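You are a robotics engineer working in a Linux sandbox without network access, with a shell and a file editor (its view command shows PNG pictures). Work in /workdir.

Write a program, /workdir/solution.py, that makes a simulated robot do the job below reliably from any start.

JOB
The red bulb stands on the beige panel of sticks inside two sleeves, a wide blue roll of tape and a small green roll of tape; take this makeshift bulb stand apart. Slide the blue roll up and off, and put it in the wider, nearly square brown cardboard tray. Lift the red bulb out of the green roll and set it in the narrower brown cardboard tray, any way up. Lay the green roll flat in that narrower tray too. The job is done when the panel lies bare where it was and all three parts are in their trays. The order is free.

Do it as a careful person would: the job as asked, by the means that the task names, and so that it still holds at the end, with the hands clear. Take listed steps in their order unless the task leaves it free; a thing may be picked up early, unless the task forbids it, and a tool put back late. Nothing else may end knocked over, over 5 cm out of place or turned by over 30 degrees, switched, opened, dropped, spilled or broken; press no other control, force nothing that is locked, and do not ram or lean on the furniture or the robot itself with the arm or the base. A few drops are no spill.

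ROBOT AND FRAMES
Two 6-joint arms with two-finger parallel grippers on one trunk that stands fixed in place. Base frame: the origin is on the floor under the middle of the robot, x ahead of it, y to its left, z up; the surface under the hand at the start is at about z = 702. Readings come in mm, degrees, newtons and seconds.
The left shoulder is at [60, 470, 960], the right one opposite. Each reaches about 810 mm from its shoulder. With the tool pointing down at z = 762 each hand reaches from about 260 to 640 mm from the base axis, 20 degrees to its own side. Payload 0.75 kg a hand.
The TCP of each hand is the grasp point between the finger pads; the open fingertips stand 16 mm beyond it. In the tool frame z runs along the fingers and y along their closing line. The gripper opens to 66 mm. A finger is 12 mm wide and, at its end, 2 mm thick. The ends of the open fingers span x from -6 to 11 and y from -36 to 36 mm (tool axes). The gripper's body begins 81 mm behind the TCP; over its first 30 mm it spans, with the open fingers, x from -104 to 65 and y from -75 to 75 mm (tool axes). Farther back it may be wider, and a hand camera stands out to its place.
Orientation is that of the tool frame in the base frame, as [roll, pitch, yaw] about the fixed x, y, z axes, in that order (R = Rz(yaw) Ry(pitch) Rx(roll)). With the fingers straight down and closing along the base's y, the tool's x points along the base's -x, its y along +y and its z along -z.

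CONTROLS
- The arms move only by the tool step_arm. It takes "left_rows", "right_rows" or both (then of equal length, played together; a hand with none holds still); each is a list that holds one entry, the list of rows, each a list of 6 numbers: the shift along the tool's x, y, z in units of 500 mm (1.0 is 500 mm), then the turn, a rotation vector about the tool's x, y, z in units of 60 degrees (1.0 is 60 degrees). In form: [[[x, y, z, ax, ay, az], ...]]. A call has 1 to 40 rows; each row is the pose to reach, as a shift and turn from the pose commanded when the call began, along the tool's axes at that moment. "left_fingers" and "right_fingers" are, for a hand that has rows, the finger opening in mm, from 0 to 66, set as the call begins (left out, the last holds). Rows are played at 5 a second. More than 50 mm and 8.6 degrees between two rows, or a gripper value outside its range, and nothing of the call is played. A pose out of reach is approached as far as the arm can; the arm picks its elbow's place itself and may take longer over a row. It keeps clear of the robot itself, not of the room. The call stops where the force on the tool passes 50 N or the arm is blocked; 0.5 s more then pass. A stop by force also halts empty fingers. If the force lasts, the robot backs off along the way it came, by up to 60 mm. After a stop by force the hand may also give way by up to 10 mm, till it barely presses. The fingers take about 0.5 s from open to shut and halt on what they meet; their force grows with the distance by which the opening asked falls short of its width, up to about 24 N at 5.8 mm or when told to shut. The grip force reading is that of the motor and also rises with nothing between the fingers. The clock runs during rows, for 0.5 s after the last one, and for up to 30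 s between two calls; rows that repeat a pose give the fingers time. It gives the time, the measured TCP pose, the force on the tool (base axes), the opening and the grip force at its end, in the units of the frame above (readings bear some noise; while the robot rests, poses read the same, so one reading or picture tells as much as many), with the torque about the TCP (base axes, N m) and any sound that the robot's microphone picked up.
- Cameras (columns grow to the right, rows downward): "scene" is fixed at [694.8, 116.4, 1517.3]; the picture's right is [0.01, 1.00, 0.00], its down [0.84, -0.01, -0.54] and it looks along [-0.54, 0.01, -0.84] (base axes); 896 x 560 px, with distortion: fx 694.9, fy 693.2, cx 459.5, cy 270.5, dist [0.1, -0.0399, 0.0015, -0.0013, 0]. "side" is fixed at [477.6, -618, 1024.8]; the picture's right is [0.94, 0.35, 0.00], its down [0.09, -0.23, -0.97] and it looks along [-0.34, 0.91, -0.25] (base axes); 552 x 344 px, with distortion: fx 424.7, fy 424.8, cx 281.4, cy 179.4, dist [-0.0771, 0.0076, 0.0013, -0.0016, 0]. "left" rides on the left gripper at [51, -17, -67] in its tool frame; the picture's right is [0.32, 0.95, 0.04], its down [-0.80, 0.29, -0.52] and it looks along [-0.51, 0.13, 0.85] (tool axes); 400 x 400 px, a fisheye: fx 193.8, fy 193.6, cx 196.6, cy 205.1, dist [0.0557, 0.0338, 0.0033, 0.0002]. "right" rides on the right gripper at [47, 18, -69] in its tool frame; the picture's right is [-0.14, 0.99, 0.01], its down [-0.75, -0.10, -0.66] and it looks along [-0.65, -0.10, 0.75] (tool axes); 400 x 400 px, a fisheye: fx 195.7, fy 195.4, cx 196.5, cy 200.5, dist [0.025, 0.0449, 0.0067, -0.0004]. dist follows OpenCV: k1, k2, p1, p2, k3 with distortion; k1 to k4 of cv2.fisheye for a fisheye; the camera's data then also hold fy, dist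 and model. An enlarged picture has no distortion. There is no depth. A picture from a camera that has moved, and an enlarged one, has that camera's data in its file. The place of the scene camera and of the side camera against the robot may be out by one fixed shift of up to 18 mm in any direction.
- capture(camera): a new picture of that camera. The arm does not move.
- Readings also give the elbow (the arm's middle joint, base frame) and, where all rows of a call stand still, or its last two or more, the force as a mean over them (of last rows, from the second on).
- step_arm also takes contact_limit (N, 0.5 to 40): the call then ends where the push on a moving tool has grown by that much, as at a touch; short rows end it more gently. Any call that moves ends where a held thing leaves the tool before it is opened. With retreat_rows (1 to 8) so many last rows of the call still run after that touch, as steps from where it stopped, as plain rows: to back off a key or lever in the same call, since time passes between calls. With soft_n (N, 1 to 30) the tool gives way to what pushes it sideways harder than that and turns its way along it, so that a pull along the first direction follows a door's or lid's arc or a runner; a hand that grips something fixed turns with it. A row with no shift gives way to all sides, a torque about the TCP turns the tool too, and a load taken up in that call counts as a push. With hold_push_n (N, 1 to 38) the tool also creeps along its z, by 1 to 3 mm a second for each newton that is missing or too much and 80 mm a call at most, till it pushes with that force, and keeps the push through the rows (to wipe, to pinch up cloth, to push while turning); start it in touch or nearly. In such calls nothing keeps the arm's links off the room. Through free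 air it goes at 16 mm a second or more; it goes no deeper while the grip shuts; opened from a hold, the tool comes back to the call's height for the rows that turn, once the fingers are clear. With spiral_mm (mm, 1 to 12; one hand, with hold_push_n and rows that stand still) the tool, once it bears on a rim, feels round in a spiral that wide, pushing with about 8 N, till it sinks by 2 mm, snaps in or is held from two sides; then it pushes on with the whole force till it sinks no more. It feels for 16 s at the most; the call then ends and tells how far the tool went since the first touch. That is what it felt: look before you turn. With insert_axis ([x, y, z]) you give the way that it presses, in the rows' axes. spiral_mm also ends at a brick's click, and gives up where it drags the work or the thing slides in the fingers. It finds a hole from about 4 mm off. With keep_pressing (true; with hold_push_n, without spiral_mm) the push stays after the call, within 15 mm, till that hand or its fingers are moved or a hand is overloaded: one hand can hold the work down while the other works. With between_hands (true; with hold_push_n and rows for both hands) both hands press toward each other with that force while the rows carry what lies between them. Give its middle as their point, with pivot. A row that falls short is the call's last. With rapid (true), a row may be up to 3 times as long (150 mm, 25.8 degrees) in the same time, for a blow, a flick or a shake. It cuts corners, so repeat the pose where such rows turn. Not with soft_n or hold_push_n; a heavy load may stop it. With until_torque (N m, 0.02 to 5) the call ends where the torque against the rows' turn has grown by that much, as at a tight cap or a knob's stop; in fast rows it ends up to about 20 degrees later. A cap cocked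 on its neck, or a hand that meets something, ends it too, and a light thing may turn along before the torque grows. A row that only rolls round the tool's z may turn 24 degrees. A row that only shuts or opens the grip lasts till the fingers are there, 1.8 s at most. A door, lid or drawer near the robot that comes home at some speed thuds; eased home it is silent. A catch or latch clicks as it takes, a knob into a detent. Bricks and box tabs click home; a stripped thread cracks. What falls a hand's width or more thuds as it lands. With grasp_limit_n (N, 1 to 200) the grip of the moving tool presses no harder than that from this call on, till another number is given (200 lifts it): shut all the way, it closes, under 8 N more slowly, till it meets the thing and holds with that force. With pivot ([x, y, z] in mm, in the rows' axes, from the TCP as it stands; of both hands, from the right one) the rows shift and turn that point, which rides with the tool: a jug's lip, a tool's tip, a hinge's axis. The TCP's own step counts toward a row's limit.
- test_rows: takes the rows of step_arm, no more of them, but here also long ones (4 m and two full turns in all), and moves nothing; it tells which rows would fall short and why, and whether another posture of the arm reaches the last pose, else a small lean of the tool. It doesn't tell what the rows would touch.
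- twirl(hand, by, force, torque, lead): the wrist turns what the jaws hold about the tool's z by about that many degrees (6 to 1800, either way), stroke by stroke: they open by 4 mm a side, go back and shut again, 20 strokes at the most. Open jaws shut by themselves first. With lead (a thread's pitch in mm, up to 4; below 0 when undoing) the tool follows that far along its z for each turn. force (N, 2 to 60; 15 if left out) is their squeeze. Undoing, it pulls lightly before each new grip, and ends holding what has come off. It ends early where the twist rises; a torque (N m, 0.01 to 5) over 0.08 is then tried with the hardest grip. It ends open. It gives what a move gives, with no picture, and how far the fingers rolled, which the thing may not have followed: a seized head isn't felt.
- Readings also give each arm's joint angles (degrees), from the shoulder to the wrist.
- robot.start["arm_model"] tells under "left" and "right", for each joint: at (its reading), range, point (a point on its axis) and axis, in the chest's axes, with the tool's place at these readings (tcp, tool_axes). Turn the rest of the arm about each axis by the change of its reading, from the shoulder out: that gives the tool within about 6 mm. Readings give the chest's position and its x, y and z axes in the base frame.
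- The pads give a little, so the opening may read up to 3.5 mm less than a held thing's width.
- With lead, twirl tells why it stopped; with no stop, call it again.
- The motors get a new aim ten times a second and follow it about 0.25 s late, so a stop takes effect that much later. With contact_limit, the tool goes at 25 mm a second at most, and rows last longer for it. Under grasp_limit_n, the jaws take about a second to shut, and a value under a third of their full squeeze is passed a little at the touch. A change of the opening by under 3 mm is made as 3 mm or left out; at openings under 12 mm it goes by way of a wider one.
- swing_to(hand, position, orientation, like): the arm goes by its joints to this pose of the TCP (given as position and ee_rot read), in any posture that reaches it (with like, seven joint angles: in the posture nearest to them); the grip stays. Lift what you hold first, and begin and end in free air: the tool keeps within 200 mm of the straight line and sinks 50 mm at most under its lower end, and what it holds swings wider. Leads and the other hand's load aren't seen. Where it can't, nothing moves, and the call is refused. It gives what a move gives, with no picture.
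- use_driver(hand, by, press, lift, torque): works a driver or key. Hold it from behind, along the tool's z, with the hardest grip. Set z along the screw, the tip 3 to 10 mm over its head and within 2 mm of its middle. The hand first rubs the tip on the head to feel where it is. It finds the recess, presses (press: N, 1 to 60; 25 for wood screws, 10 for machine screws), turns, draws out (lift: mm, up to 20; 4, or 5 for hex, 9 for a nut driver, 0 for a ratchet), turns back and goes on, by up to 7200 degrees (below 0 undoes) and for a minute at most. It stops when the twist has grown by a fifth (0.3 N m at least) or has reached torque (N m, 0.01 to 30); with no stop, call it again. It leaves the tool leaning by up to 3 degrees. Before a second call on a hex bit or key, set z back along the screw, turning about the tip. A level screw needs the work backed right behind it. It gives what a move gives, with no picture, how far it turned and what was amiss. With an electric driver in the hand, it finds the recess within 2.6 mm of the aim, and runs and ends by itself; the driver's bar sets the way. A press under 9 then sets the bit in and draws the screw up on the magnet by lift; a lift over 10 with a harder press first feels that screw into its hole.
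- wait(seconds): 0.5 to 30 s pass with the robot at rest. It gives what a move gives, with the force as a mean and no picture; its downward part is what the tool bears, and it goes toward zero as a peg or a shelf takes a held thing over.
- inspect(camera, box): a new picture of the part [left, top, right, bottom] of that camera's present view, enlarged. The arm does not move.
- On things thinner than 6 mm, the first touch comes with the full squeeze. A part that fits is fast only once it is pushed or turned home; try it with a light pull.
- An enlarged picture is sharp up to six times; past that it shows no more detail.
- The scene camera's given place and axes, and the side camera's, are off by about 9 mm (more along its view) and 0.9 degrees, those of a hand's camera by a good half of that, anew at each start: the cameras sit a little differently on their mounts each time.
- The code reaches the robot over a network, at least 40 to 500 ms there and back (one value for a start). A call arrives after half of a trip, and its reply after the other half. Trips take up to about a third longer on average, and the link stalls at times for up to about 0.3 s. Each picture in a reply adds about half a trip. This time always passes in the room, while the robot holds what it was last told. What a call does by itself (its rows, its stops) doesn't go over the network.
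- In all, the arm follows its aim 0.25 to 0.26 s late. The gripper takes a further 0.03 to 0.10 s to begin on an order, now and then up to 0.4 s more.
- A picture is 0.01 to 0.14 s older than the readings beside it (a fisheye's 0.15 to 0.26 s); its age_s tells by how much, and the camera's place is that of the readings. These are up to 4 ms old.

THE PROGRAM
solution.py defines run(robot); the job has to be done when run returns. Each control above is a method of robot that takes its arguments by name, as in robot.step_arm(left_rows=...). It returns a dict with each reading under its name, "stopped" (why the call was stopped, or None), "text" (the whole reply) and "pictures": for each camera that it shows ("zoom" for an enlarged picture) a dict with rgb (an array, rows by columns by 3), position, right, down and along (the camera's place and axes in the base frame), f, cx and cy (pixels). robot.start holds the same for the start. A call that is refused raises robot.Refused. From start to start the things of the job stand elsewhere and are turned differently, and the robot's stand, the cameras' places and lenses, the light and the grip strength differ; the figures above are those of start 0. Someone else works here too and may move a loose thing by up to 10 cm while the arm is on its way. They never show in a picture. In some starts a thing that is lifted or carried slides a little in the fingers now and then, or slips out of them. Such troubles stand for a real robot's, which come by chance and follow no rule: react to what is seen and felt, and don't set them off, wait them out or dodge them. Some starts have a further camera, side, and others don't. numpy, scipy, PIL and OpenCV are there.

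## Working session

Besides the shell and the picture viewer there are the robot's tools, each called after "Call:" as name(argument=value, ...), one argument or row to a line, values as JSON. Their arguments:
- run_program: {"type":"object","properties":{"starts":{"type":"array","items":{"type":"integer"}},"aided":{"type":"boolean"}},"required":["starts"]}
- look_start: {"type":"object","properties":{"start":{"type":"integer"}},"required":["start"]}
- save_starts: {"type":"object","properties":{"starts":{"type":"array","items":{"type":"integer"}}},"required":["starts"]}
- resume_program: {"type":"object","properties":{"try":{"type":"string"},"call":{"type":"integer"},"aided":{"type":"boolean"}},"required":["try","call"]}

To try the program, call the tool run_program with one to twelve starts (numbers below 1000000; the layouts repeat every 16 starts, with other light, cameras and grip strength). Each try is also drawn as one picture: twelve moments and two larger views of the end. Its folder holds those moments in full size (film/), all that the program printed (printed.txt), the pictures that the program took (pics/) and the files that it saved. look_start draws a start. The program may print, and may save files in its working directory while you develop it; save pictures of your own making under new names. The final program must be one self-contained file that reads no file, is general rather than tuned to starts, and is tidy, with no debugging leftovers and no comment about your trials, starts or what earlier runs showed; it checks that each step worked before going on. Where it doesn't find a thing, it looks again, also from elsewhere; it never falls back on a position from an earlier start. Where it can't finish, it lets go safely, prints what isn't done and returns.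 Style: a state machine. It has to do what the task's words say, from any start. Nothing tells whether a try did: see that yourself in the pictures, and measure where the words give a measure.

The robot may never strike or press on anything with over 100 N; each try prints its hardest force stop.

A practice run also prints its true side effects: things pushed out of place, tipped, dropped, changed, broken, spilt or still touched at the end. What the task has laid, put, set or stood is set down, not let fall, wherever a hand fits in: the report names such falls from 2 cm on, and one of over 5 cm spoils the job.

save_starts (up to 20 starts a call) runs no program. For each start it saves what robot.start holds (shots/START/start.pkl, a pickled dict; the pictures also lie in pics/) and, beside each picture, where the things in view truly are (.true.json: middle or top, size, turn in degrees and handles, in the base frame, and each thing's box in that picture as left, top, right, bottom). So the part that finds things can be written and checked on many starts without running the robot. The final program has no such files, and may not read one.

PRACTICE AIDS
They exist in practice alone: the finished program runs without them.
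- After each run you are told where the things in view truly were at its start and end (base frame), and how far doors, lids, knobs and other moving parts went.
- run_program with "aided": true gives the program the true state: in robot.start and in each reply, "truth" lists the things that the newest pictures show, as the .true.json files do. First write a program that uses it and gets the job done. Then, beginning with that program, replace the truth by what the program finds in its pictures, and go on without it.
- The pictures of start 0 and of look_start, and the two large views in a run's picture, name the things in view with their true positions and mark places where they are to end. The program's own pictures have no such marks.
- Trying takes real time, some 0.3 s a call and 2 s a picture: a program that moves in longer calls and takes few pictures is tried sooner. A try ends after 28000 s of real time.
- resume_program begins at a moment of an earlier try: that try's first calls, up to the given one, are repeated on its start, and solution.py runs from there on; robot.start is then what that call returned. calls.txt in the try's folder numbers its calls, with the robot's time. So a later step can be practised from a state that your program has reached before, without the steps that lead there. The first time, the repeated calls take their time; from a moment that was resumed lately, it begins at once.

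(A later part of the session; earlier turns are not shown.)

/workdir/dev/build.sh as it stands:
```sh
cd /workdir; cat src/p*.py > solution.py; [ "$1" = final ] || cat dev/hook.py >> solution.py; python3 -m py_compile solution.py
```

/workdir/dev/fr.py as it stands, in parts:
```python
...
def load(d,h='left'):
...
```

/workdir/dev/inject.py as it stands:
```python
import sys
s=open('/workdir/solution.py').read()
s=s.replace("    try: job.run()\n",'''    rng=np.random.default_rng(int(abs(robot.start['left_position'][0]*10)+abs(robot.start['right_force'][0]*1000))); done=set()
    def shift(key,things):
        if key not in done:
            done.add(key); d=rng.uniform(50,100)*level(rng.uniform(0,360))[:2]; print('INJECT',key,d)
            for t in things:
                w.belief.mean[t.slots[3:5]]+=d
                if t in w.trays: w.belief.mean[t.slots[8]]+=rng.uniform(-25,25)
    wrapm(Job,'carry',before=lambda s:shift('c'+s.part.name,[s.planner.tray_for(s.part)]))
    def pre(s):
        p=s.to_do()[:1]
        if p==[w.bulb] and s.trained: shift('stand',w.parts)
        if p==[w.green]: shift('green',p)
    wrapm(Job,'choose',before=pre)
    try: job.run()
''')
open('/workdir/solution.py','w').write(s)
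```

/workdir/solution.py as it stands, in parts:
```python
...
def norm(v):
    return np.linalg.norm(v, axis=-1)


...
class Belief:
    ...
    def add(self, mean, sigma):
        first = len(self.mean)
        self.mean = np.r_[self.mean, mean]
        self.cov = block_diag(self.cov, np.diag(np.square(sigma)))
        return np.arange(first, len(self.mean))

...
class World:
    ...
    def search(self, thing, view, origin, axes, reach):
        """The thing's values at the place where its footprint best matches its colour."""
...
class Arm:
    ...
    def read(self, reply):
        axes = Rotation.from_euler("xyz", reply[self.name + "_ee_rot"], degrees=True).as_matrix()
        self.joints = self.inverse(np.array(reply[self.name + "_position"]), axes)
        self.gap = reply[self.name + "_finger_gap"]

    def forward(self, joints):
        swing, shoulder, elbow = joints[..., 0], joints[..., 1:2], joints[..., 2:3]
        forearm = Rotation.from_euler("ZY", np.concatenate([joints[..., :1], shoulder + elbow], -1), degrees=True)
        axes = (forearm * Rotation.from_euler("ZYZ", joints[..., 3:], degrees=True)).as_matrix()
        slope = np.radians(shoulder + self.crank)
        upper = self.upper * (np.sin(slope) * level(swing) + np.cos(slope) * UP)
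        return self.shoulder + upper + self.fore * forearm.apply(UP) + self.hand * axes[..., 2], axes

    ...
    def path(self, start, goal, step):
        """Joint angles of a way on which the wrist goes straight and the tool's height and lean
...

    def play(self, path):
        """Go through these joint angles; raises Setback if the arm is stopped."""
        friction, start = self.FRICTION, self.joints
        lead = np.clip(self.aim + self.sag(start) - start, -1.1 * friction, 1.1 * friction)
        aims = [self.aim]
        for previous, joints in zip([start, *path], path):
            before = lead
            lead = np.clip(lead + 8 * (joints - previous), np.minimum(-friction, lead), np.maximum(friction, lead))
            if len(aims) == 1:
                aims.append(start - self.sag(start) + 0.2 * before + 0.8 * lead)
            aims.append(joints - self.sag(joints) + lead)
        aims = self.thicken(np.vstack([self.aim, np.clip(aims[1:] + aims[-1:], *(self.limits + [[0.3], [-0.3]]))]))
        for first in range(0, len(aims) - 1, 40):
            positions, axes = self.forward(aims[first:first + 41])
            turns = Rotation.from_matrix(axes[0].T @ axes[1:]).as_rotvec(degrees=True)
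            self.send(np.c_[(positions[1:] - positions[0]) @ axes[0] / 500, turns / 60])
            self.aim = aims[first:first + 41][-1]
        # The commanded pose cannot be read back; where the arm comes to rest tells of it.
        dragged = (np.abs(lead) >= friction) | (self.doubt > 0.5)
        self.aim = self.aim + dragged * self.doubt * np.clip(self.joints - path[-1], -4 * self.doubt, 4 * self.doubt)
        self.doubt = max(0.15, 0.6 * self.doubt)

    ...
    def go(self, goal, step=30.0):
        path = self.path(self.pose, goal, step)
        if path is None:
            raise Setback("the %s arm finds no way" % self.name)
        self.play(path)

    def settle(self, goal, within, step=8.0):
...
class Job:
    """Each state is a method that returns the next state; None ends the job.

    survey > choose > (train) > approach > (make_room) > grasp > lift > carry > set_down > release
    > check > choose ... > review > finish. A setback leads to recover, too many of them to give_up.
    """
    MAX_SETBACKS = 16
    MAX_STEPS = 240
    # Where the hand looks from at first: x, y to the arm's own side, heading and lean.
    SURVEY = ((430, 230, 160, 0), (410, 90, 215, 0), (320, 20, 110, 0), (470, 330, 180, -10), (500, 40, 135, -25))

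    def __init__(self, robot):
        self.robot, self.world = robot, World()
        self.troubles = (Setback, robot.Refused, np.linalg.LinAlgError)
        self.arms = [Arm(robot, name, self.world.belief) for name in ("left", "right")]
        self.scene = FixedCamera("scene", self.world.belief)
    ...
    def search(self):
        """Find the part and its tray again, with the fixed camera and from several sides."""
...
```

```bash
cd /workdir && awk '/Setback: the fingers/{n++} n<2' runs/024_start0/log.txt | grep -E "^    (go|trav)" | cut -c1-125 | sed -E 's/  +/ /g; s/gap.*//' | sed -n '4,60p'
```

```text
 travel 12 [349.4 143.4 896.3] [74.4 0. ] err [-1.4 0. 0.5] q [-49. 21. 94. 2. 64. 57.]
 travel 14 [378.7 156.7 836.3] [154.4 0. ] err [ 1.2 -0.8 -1.3] q [-45. 28. 94. 2. 56. -19.]
 travel 16 [358.5 192.4 856.3] [264.4 0. ] err [ 1.1 -0.9 1.7] q [ -43. 20. 103. 2. 55. -127.]
 travel 18 [342.2 222.1 812.1] [-180. 45.] err [ 1.6 -0.5 -0.7] q [-31. 44. 82. -18. 93. -24.]
 go 23 h 122.3 err [-0. -0.7 0.1] F [2.9, -2.0, -9.0] 
 go 24 h 124.3 err [ 0.9 -0.5 0.5] F [13.7, -9.3, -7.6] 
 travel 27 [275.8 -4.5 859.7] [154.1 0. ] err [-0.2 -0.1 -0.9] q [-67. 40. 68. 3. 72. -40.]
 travel 29 [382.8 170.5 860.1] [174.8 0. ] err [0.8 1.5 2.3] q [-44. 24. 95. 2. 59. -37.]
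 travel 33 [324.8 49.8 890.1] [-174.9 0. ] err [-0.6 0.6 -1. ] q [63. 57. 31. 0. 93. 58.]
 travel 35 [302. 72.4 830.1] [-94.9 0. ] err [1.4 1.8 1.3] q [ 66. 63. 29. 0. 87. -19.]
 travel 37 [327.2 106.5 850.1] [15.1 25. ] err [-1.2 -1.2 -3.1] q [ 72. 59. 38. -22. 70. -118.]
 travel 40 [363.7 175.2 811.2] [-150. 45.] err [-1.2 0.4 -1.3] q [-30. 43. 85. -34. 81. -43.]
 go 43 h 80.1 err [-1.1 0.1 -1.1] F [-12.2, 7.4, 5.4] 
 go 46 h 64.2 err [-0.8 0.3 -0.6] F [-12.4, 7.0, 6.2] 
 go 48 h 59.3 err [ 0.7 -0.5 -1.3] F [-12.1, 7.9, 5.7] 
 go 49 h 54.4 err [-0.4 -0.5 -1.4] F [2.7, -1.9, 4.0] 
 go 50 h 50.2 err [-0.6 0.6 -1.1] F [-12.3, 6.7, 6.1] 
 go 53 h 60.4 err [ 0.4 0.1 -0.9] F [12.9, -8.7, -11.0] 
 go 54 h 86.4 err [-0.2 0.2 1. ] F [12.3, -7.8, -8.9] 
 travel 56 [190.8 9.9 773.1] [377.9 -38. ] err [23.6 -3.2 26. ] q [-59. 43. 82. -37. 65. 120.]
 travel 58 [260.4 -26. 772.5] [ 23.4 -23. ] err [ 8.3 3.1 24. ] q [-61. 50. 65. -21. 68. 104.]
 go 60 h 56.3 err [ 8.1 2.1 22.9] F [-10.0, 16.5, 3.8] 
 go 61 h 56.3 err [ 8.7 -0.5 23.3] F [-10.9, 19.2, 3.7] 
 go 62 h 56.3 err [ 4.9 2.1 18.8] F [-4.1, 8.6, 2.5] 
 go 63 h 56.3 err [ 5.8 1. 18.8] F [-7.5, 13.9, 3.5] 
 go 65 h 52.8 err [ 6. -1.1 21.2] F [-8.8, 15.9, 4.7] 
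 go 67 h 86.0 err [ 5.2 -2.5 21.7] F [0.3, -0.9, -8.3] 
 go 68 h 129.0 err [ 3.1 0.4 19.2] F [0.1, -0.9, -7.5] 
 travel 71 [246. -23.3 825.5] [28.5 0. ] err [ 5.3 -2.7 20.9] q [-71. 42. 66. 3. 70. 80.]
 travel 73 [359.5 215.6 787. ] [-180. -5.] err [-4.9 1.2 22.3] q [-44. 21. 114. 8. 40. -50.]
 go 76 h 59.9 err [-2.7 2. 17.1] F [-9.3, 11.9, 3.7] 
 go 77 h 59.9 err [-1.4 2.1 17.1] F [-9.4, 9.0, 5.0] 
 go 78 h 59.9 err [-1.3 1.1 16.5] F [-9.2, 9.8, 4.9] 
 go 79 h 59.9 err [-1.3 1.1 16.5] F [-6.5, 8.1, 4.4] 
 go 82 h 46.3 err [-1. 0.3 16.9] F [-7.7, 7.6, 5.6] 
 go 83 h 36.5 err [-0.6 0.2 16. ] F [-7.9, 9.9, 5.7] 
 go 84 h 28.1 err [ 1.2 0.1 15.5] F [-7.6, 9.4, 5.4] 
 go 85 h 28.1 err [ 2.2 -1.1 14.5] F [-9.0, 8.3, 6.2] 
 go 88 h 54.6 err [ 2.5 -2.2 17.6] F [6.8, -7.7, -7.9] 
 go 89 h 75.0 err [ 0.8 -0.6 12.5] F [-0.5, 1.2, -8.3] 
 travel 92 [425.9 13.3 860. ] [178.4 0. ] err [ 3.9 0.6 20.1] q [-52. 57. 32. 3. 88. -52.]
 travel 94 [382.7 175. 859.9] [186.3 0. ] err [-1.4 -1.6 16.5] q [-44. 22. 95. 3. 60. -51.]
 travel 96 [339.2 211.5 785.4] [-150. 5.] err [-1.2 -1.7 13.1] q [-42. 23. 112. -4. 44. -67.]
 go 99 h 60.0 err [ 1.8 -1.4 13.9] F [-9.6, 11.2, 3.1] 
 go 100 h 60.0 err [ 2.3 -1.6 11.6] F [-2.5, 4.2, 4.1] 
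 go 101 h 60.0 err [ 2.3 -1.1 11. ] F [2.5, -2.4, 4.6] 
 go 102 h 60.0 err [ 2.2 -1.7 11.3] F [1.4, -1.0, 4.9] 
 go 105 h 46.2 err [ 2.7 -2.7 10.3] F [1.4, -3.0, 3.7] 
 go 106 h 36.4 err [ 2.1 -2.8 9.6] F [1.7, -2.9, 5.0] 
 go 107 h 28.0 err [ 1.3 -2.8 10.4] F [1.5, -2.7, 5.3] 
 go 108 h 28.0 err [ 1.6 -1.1 9.2] F [2.2, -2.9, 4.8] 
```

```bash
cd /workdir && python3 - <<'E'
import pickle,glob,re,collections
s,rec=pickle.load(open('runs/024_start0/rec.pkl','rb'))
r=rec[55][2]; print([l for l in r['text'].splitlines() if not l.startswith(('left_','right_','chest','time'))], r['stopped']); print([k for k in r if k not in s])
r=rec[57][2]; print([l for l in r['text'].splitlines() if not l.startswith(('left_','right_','chest','time'))], r['stopped'])
C=collections.Counter(); ex={}
for d in sorted(glob.glob('runs/02*'))+sorted(glob.glob('runs/01[5-9]*')):
    try: s,rec=pickle.load(open(d+'/rec.pkl','rb'))
    except Exception: continue
    for i,(k,kw,r) in enumerate(rec):
        if k=='step_arm':
            for l in r['text'].splitlines():
                if not l.startswith(('left_','right_','chest','time')):
                    key=re.sub(r'-?[\d.]+','N',l).replace('right','left'); C[key]+=1; ex[key]=(d[5:],i+1)
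for k,v in C.most_common(): print(v,k[:260],ex[k])
E
```

```text
["left hand out of reach, approached as far as the arm can: row 37 (row 37: the arm would meet the robot's body; short by 9.0 mm and 3.0 degrees)", "left joints allow a turn about the tool's z of: [40.0, 0.0]"] None
['left hand out of reach, approached as far as the arm can', "left joints allow a turn about the tool's z of"]
["left joints allow a turn about the tool's z of: [70.0, -280.0]"] None
7014 left joints allow a turn about the tool's z of: [N, N] ('019_start60', 180)
11 stopped in row N (left hand): the held thing left the tool; the commanded pose is now the measured one ('018_start36', 109)
1 left hand out of reach, approached as far as the arm can: row N (row N: the arm would meet the robot's body; short by N mm and N degrees) ('024_start0', 56)
```

```bash
cd /workdir && python3 - <<'E'
import glob,re,numpy as np
E=[np.linalg.norm(np.array(m.split(),float)) for d in glob.glob('runs/02[0-3]*') for m in re.findall(r'travel .* err \[([^\]]*)\]',open(d+'/log.txt').read())]
print(len(E),np.percentile(E,[50,90,99,100]))
import sys; sys.path.insert(0,'dev'); from ed import *
sub(3,"    def play(self, path):","    def play(self, path, in_free_air=True):")
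sub(3,"        dragged = (np.abs(lead)","""        if in_free_air and norm(self.forward(self.joints)[0] - self.forward(path[-1])[0]) > 9:
            self.doubt = 0.8
        dragged = (np.abs(lead)""")
sub(3,"        self.play(path)\n","        self.play(path, in_free_air=False)\n")
E
sh dev/build.sh && python3 dev/inject.py && python3 -m py_compile solution.py
```

```text
498 [1.94036036 3.78060837 6.10121679 7.89493509]
```

Call:
run_program(
  starts=[0,9,10],
  aided=true,
)

```text
start 0: the program ran to its end; ended at 317 s after 161 calls; force stops 0; side effects: none; picture: runs/025_start0/film.png
truly, at the start (base frame, mm): masking tape middle [362.0, 169.0, 717.0], turned 69.0 degrees; stick tray middle [422.0, -14.0, 709.0], turned -89.0 degrees; red night bulb middle [362.0, 169.0, 738.0], turned -75.0 degrees; bulb tray top [258.0, 7.0, 706.0], turned -98.0 degrees; insulating tape middle [362.0, 169.0, 714.0], turned 165.0 degrees; bulb tray middle [258.0, 7.0, 712.0], turned -98.0 degrees; popsicle stick middle [529.0, -54.0, 703.0], turned 157.0 degrees; popsicle stick middle [540.0, -144.0, 703.0], turned -13.0 degrees; popsicle stick middle [453.0, 416.0, 703.0], turned -32.0 degrees; popsicle stick middle [533.0, -191.0, 703.0], turned -2.0 degrees; stick panel middle [362.0, 169.0, 704.0], turned -89.0 degrees; popsicle stick middle [563.0, -3.0, 703.0], turned -126.0 degrees; hot glue stick middle [517.0, -273.0, 711.0], turned -90.0 degrees; popsicle stick middle [520.0, 442.0, 703.0], turned -6.0 degrees; hot glue stick middle [533.0, -274.0, 711.0], turned -88.0 degrees; refill tray middle [541.0, -274.0, 709.0], turned -89.0 degrees
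truly, at the end (base frame, mm): masking tape middle [422.0, -8.0, 718.0], turned 84.0 degrees; stick tray middle [424.0, -16.0, 709.0], turned -89.0 degrees; red night bulb middle [248.0, -27.0, 723.0], turned 109.0 degrees; bulb tray top [254.0, 2.0, 706.0], turned -98.0 degrees; insulating tape middle [256.0, 36.0, 715.0], turned -147.0 degrees; popsicle stick middle [453.0, 416.0, 703.0], turned -32.0 degrees; wooden peg middle [479.0, -429.0, 707.0], turned -77.0 degrees; beige peg jaw middle [486.0, -425.0, 707.0], turned to -0.0 degrees (shut 0.0, open 19.0); popsicle stick middle [481.0, 502.0, 703.0], turned -60.0 degrees; wooden peg middle [521.0, -435.0, 707.0], turned -97.0 degrees; popsicle stick middle [520.0, 442.0, 703.0], turned -6.0 degrees; brown peg jaw middle [529.0, -434.0, 707.0], turned to -0.0 degrees (shut 0.0, open 19.0); popsicle stick middle [511.0, 572.0, 703.0], turned 9.0 degrees; hot glue stick middle [517.0, -273.0, 711.0], turned -90.0 degrees; hot glue stick middle [533.0, -274.0, 711.0], turned -88.0 degrees; paint pot lid middle [564.0, 632.0, 750.0], turned -53.0 degrees
truly, parts that move: beige peg jaw turns from 0 (shut) to 19 (open) degrees: -0 at the start, -0 to -0 on the way, -0 at the end; brown peg jaw turns from 0 (shut) to 19 (open) degrees: -0 at the start, -0 to -0 on the way, -0 at the end
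Setback: the red bulb is not where it was | Done: the panel lies bare where it was, and all three parts lie in the

start 9: the program ran to its end; ended at 299 s after 161 calls; force stops 0; side effects: none; picture: runs/025_start9/film.png
truly, at the start (base frame, mm): masking tape middle [429.0, 222.0, 798.0], turned 142.0 degrees; stick tray middle [513.0, 24.0, 790.0], turned -84.0 degrees; red night bulb middle [426.0, 225.0, 822.0], turned -8.0 degrees; bulb tray top [296.0, 135.0, 785.0], turned -83.0 degrees; insulating tape middle [429.0, 222.0, 795.0], turned -19.0 degrees; bulb tray middle [296.0, 135.0, 792.0], turned -83.0 degrees; stick panel middle [429.0, 222.0, 783.0], turned -84.0 degrees; popsicle stick middle [551.0, -124.0, 782.0], turned 11.0 degrees; popsicle stick middle [539.0, 563.0, 782.0], turned 9.0 degrees; popsicle stick middle [589.0, 470.0, 782.0], turned -55.0 degrees; popsicle stick middle [604.0, 16.0, 782.0], turned -138.0 degrees; popsicle stick middle [510.0, 620.0, 782.0], turned 14.0 degrees; stick offcut middle [632.0, 426.0, 782.0], turned -31.0 degrees; popsicle stick middle [526.0, 660.0, 782.0], turned 33.0 degrees; popsicle stick middle [499.0, 687.0, 782.0], turned 49.0 degrees; popsicle stick middle [663.0, 14.0, 782.0], turned -127.0 degrees
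truly, at the end (base frame, mm): masking tape middle [512.0, 36.0, 799.0], turned 171.0 degrees; stick tray middle [514.0, 22.0, 790.0], turned -84.0 degrees; red night bulb middle [289.0, 170.0, 805.0], turned -47.0 degrees; bulb tray top [299.0, 136.0, 785.0], turned -83.0 degrees; insulating tape middle [309.0, 97.0, 795.0], turned 20.0 degrees; stick panel middle [429.0, 222.0, 783.0], turned -84.0 degrees; popsicle stick middle [539.0, 563.0, 782.0], turned 9.0 degrees; popsicle stick middle [510.0, 620.0, 782.0], turned 14.0 degrees; popsicle stick middle [589.0, 470.0, 782.0], turned -55.0 degrees; wooden peg middle [615.0, -432.0, 786.0], turned -72.0 degrees; beige peg jaw middle [622.0, -427.0, 786.0], turned to -0.0 degrees (shut 0.0, open 19.0); bulb tray middle [299.0, 136.0, 792.0], turned -83.0 degrees; popsicle stick middle [526.0, 660.0, 782.0], turned 33.0 degrees; stick offcut middle [632.0, 426.0, 782.0], turned -31.0 degrees; popsicle stick middle [499.0, 687.0, 782.0], turned 49.0 degrees; wooden peg middle [661.0, -435.0, 786.0], turned -92.0 degrees
truly, parts that move: beige peg jaw turns from 0 (shut) to 19 (open) degrees: -0 at the start, -0 to -0 on the way, -0 at the end; brown peg jaw turns from 0 (shut) to 19 (open) degrees: -0 at the start, -0 to -0 on the way, -0 at the end
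Setback: the narrow tray is not where it was | Setback: the narrow tray is not where it was | Done: the panel lies bare where it was, and all three parts lie in the

start 10: the program ran to its end; ended at 406 s after 189 calls; force stops 0; side effects: none; picture: runs/025_start10/film.png
truly, at the start (base frame, mm): masking tape middle [437.0, 174.0, 797.0], turned 131.0 degrees; stick tray middle [506.0, -30.0, 788.0], turned -88.0 degrees; red night bulb middle [440.0, 173.0, 821.0], turned -81.0 degrees; bulb tray top [332.0, -97.0, 785.0], turned 57.0 degrees; insulating tape middle [437.0, 174.0, 794.0], turned -13.0 degrees; bulb tray middle [332.0, -97.0, 792.0], turned 57.0 degrees; stick panel middle [437.0, 174.0, 782.0], turned -88.0 degrees; popsicle stick middle [571.0, -186.0, 781.0], turned 38.0 degrees
truly, at the end (base frame, mm): masking tape middle [508.0, -24.0, 798.0], turned -52.0 degrees; stick tray middle [506.0, -30.0, 788.0], turned -88.0 degrees; red night bulb middle [301.0, -141.0, 804.0], turned -161.0 degrees; bulb tray top [332.0, -98.0, 785.0], turned 57.0 degrees; insulating tape middle [342.0, -73.0, 794.0], turned -49.0 degrees; wooden peg middle [575.0, -494.0, 785.0], turned -76.0 degrees; beige peg jaw middle [583.0, -490.0, 785.0], turned to -0.0 degrees (shut 0.0, open 19.0); popsicle stick middle [574.0, 512.0, 781.0], turned -45.0 degrees; stick offcut middle [589.0, 411.0, 781.0], turned -94.0 degrees; stick panel middle [438.0, 173.0, 783.0], turned -88.0 degrees; popsicle stick middle [524.0, 646.0, 781.0], turned -1.0 degrees; wooden peg middle [622.0, -501.0, 785.0], turned -96.0 degrees; hot glue stick middle [615.0, -319.0, 790.0], turned -89.0 degrees; brown peg jaw middle [630.0, -500.0,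 785.0], turned to -0.0 degrees (shut 0.0, open 19.0); popsicle stick middle [638.0, 452.0, 781.0], turned -4.0 degrees; hot glue stick middle [633.0, -321.0, 790.0], turned -87.0 degrees
truly, parts that move: beige peg jaw turns from 0 (shut) to 19 (open) degrees: -0 at the start, -0 to -0 on the way, -0 at the end; brown peg jaw turns from 0 (shut) to 19 (open) degrees: -0 at the start, -0 to -0 on the way, -0 at the end
Setback: stopped in row 1 (left hand): the held thing left the tool; t | Setback: the green roll is not where it was | Done: the panel lies bare where it was, and all three parts lie in the
```

```bash
cd /workdir && python3 dev/ev.py 025 | cut -c1-250; for s in 0 9 10; do echo == $s; grep -E -A9 "INJECT c" runs/025_start$s/log.txt | grep -E "INJ|see|Setb|^# [^c]" | sed -E 's/(bl|gr|re) [01]\.[0-9] e\[[^]]*\] t[0-9]+\/[0-9]+//g; s/ t[0-9]+\/[0-9]+//g; s/ cpu.*//; s/  +/ /g' | paste -sd'|' | cut -c1-1000; done; grep -B7 -A8 "Setback: stopped" runs/025_start10/log.txt | cut -c1-150
```

```text
025_start0 161 blue(-8,-1) z4 t1 green(-33,-2) z4 t0 bulb(29,-1) z-15 t76 panel [0. 0. 0.] 
025_start9 161 blue(-14,0) z4 t1 green(39,5) z4 t0 bulb(-34,-5) z-15 t77 panel [0. 0. 0.] 
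025_start10 189 blue(-5,2) z5 t0 green(26,5) z5 t0 bulb(-52,2) z-16 t76 panel [ 1. -1.  1.] 
== 0
INJECT cred bulb [-67.1 35.6]|# set_down call 56| see 57 left na 0.6 e[-3.1 0.5 0.2]|INJECT cblue roll [-68.5 39.2]|# set_down call 103| see 104 left | see 105 scene wi 0.8 e[-4.6 0.8 -0.5] na 0.5 e[-4.4 -0.3 -0.3]|INJECT cgreen roll [49.7 36.9]|# set_down call 139| see 140 left wi 0.5 e[-4.8 0.8 -0. ] na 0.7 e[-5.2 0.2 0.1]
== 9
INJECT cred bulb [79.4 28.3]|# set_down call 37| see 38 left wi 0.7 e[-10.1 -5.3 -3.1]| see 39 scene wi 1.0 e[-10. -5.3 -3. ]|Setback: the narrow tray is not where it was|# recover call 39|INJECT cblue roll [ 4.7 67.2]|# set_down call 93| see 94 left | see 95 scene wi 1.0 e[-10. -2.5 -3. ] na 1.0 e[-8.3 -1. -0.8]|INJECT cgreen roll [ 6.3 -72.6]|# set_down call 129| see 130 left wi 0.6 e[-9.4 -1.6 -1.9]| see 131 scene wi 0.9 e[-9.4 -2.2 -2.2]|Setback: the narrow tray is not where it was|# recover call 131
== 10
INJECT cred bulb [57. 34.3]|# set_down call 43| see 44 left wi 0.5 e[1.3 0.1 2.8]| see 45 scene wi 1.0 e[1.2 0.2 2.9] na 0.8 e[ 0.6 -0.4 3.3]|INJECT cblue roll [-59.2 65.8]|# set_down call 89| see 90 left | see 91 scene wi 1.0 e[1.7 0.7 0.7] na 1.0 e[ 1.1 -0.3 1.6]|INJECT cgreen roll [79.1 21.2]|# set_down call 166| see 167 left wi 0.5 e[1.3 1.5 1.6]| see 168 scene wi 0.9 e[1.4 1.5 1.5] na 0.7 e[ 1. -0.1 3. ]
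# set_down call 89 cpu 12
  see 90 left 
  held 0.8 e[0.6 1.6 2.2] t0/0 grip [-8.  47.9 34.3] -> [-8.5 48.1 34.9] tilt 0
  see 91 scene re 0.7 e[ 1.3 -1.3  3.6] t78/77 wi 1.0 e[1.7 0.7 0.7] t1/0 na 1.0 e[ 1.1 -0.3  1.6] t0/0
# carry call 91 cpu 12
   STOP 93
   !! 93 {'stopped in row 1 (left hand)': 'the held thing left the tool; the commanded pose is now the measured one'}
Setback: stopped in row 1 (left hand): the held thing left the tool; the commanded pose is now the measured one
# recover call 93 cpu 12
    fingers [11.] 11.0 0.0
    go 96 h 90.4 err [-0.7  0.8 -4.5] F [-3.9, 3.3, -8.6] gap 11.0
    go 97 h 92.4 err [ 0.1 -0.7 -0.2] F [3.3, -1.8, -7.4] gap 11.0
# search call 97 cpu 12
  see 98 scene bl 1.0 e[ 1.5  4.1 -3.2] t9/9 re 0.7 e[ 1.3 -1.3  3.5] t78/77 wi 0.9 e[1.5 0.7 0.7] t1/0 na 1.0 e[ 1.  -0.2  1.5] t0/0
    fingers [66.] 65.9 0.0
    travel 100 [440.8  45.1 941.4] [36.4 25. ] err [ 0.2  0.6 -0.6] q [-56.  49.  38.  23.  93.  90.]
```

```bash
cd /workdir && sh dev/build.sh && sed -i 's/    MAX_STEPS = 240/    MAX_STEPS = 8/' solution.py
```

```text
(no output)
```

Call:
run_program(
  starts=[7],
  aided=true,
)

```text
start 7: the program ran to its end; ended at 108 s after 50 calls; force stops 0; side effects: none; picture: runs/026_start7/film.png
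truly, at the start (base frame, mm): masking tape middle [472.0, 148.0, 810.0], turned -174.0 degrees; stick tray middle [539.0, -70.0, 800.0], turned -90.0 degrees; red night bulb middle [477.0, 139.0, 834.0], turned -163.0 degrees; bulb tray top [355.0, -113.0, 797.0], turned 101.0 degrees; insulating tape middle [477.0, 139.0, 806.0], turned 16.0 degrees; bulb tray middle [355.0, -113.0, 804.0], turned 101.0 degrees; stick panel middle [477.0, 139.0, 795.0], turned -90.0 degrees; popsicle stick middle [648.0, -227.0, 794.0], turned -24.0 degrees; popsicle stick middle [673.0, -16.0, 794.0], turned 178.0 degrees; popsicle stick middle [677.0, -272.0, 794.0], turned -1.0 degrees; popsicle stick middle [695.0, -58.0, 794.0], turned 156.0 degrees; hot glue stick middle [637.0, -366.0, 803.0], turned -91.0 degrees
truly, at the end (base frame, mm): masking tape middle [472.0, 148.0, 810.0], turned -174.0 degrees; stick tray middle [539.0, -70.0, 800.0], turned -90.0 degrees; red night bulb middle [477.0, 141.0, 834.0], turned -163.0 degrees; bulb tray top [355.0, -113.0, 797.0], turned 101.0 degrees; insulating tape middle [477.0, 140.0, 806.0], turned 16.0 degrees; wooden peg middle [589.0, -541.0, 798.0], turned -78.0 degrees; beige peg jaw middle [597.0, -537.0, 798.0], turned to -0.0 degrees (shut 0.0, open 19.0); popsicle stick middle [621.0, 534.0, 794.0], turned 22.0 degrees; hot glue stick middle [637.0, -366.0, 803.0], turned -91.0 degrees; popsicle stick middle [655.0, 400.0, 794.0], turned 31.0 degrees; bulb tray middle [355.0, -113.0, 804.0], turned 101.0 degrees; stick panel middle [477.0, 139.0, 795.0], turned -90.0 degrees; wooden peg middle [636.0, -551.0, 798.0], turned -98.0 degrees; hot glue stick middle [655.0, -368.0, 803.0], turned -89.0 degrees; popsicle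 stick middle [660.0, 499.0, 794.0], turned -4.0 degrees; brown peg jaw middle [644.0, -549.0, 798.0], turned to -0.0 degrees (shut 0.0, open 19.0)
truly, parts that move: beige peg jaw turns from 0 (shut) to 19 (open) degrees: -0 at the start, -0 to -0 on the way, -0 at the end; brown peg jaw turns from 0 (shut) to 19 (open) degrees: -0 at the start, -0 to -0 on the way, -0 at the end
Setback: the red bulb had to be put back | Not done. Not in its tray: red bulb, blue roll, green roll
```

```bash
cd /workdir && sh dev/build.sh final && cp solution.py dev/final_candidate.py && python3 - <<'E'
import ast,re,collections
s=open('solution.py').read(); t=ast.parse(s)
words=collections.Counter(re.findall(r'\w+',s))
names=set()
for n in ast.walk(t):
    if isinstance(n,(ast.FunctionDef,ast.ClassDef)): names.add(n.name)
    elif isinstance(n,ast.Name) and isinstance(n.ctx,ast.Store): names.add(n.id)
    elif isinstance(n,ast.Attribute) and isinstance(n.ctx,ast.Store): names.add(n.attr)
    elif isinstance(n,ast.alias): names.add(n.asname or n.name)
print('used once:',[n for n in names if words[n]<2])
for f in ast.walk(t):
    if isinstance(f,ast.FunctionDef):
        st={n.id for n in ast.walk(f) if isinstance(n,ast.Name) and isinstance(n.ctx,ast.Store)}|{a.arg for a in f.args.args}
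        ld={n.id for n in ast.walk(f) if isinstance(n,ast.Name) and isinstance(n.ctx,ast.Load)}
        u=st-ld-{'_','self'}
        if u: print(f.name,u)
print('lines',s.count('\n'),'longest',max(map(len,s.splitlines())))
print([l.strip() for l in s.splitlines() if re.search(r'print\(|open\(|truth|pickle|trial|debug',l)])
E
```

```text
used once: []
begin_view {'view'}
lines 1603 longest 127
['def footprint(self, xy):', 'def footprint(self, xy):', 'return [self.footprint(top + np.linspace(0, 1, 13)[:, None, None] * (foot - top)).min(0)]', 'def footprint(self, xy):', 'wall = np.abs(self.footprint(p[..., :2]) + self.WALL / 2) - self.WALL / 2', 'return -size * (self.footprint(((points - centre) @ axes)[..., :2] / size) + self.WALL)', 'off = size * thing.footprint(square(rim) @ turn((thing.values[-1] + yaw) * UP)[:2, :2] / size)', 'points = centre + size * points[thing.footprint(points[:, :2]) < -0.04] @ own_axes.T', 'print("Setback:", trouble)', 'print("All three parts lie in their trays, but the panel was not seen to lie where it was.")', 'print("Done: the panel lies bare where it was, and all three parts lie in their trays.")', 'print("Setback:", trouble)', 'print("Not done. Not in its tray:", ", ".join(to_do) or "none, but that could not be checked")']
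```

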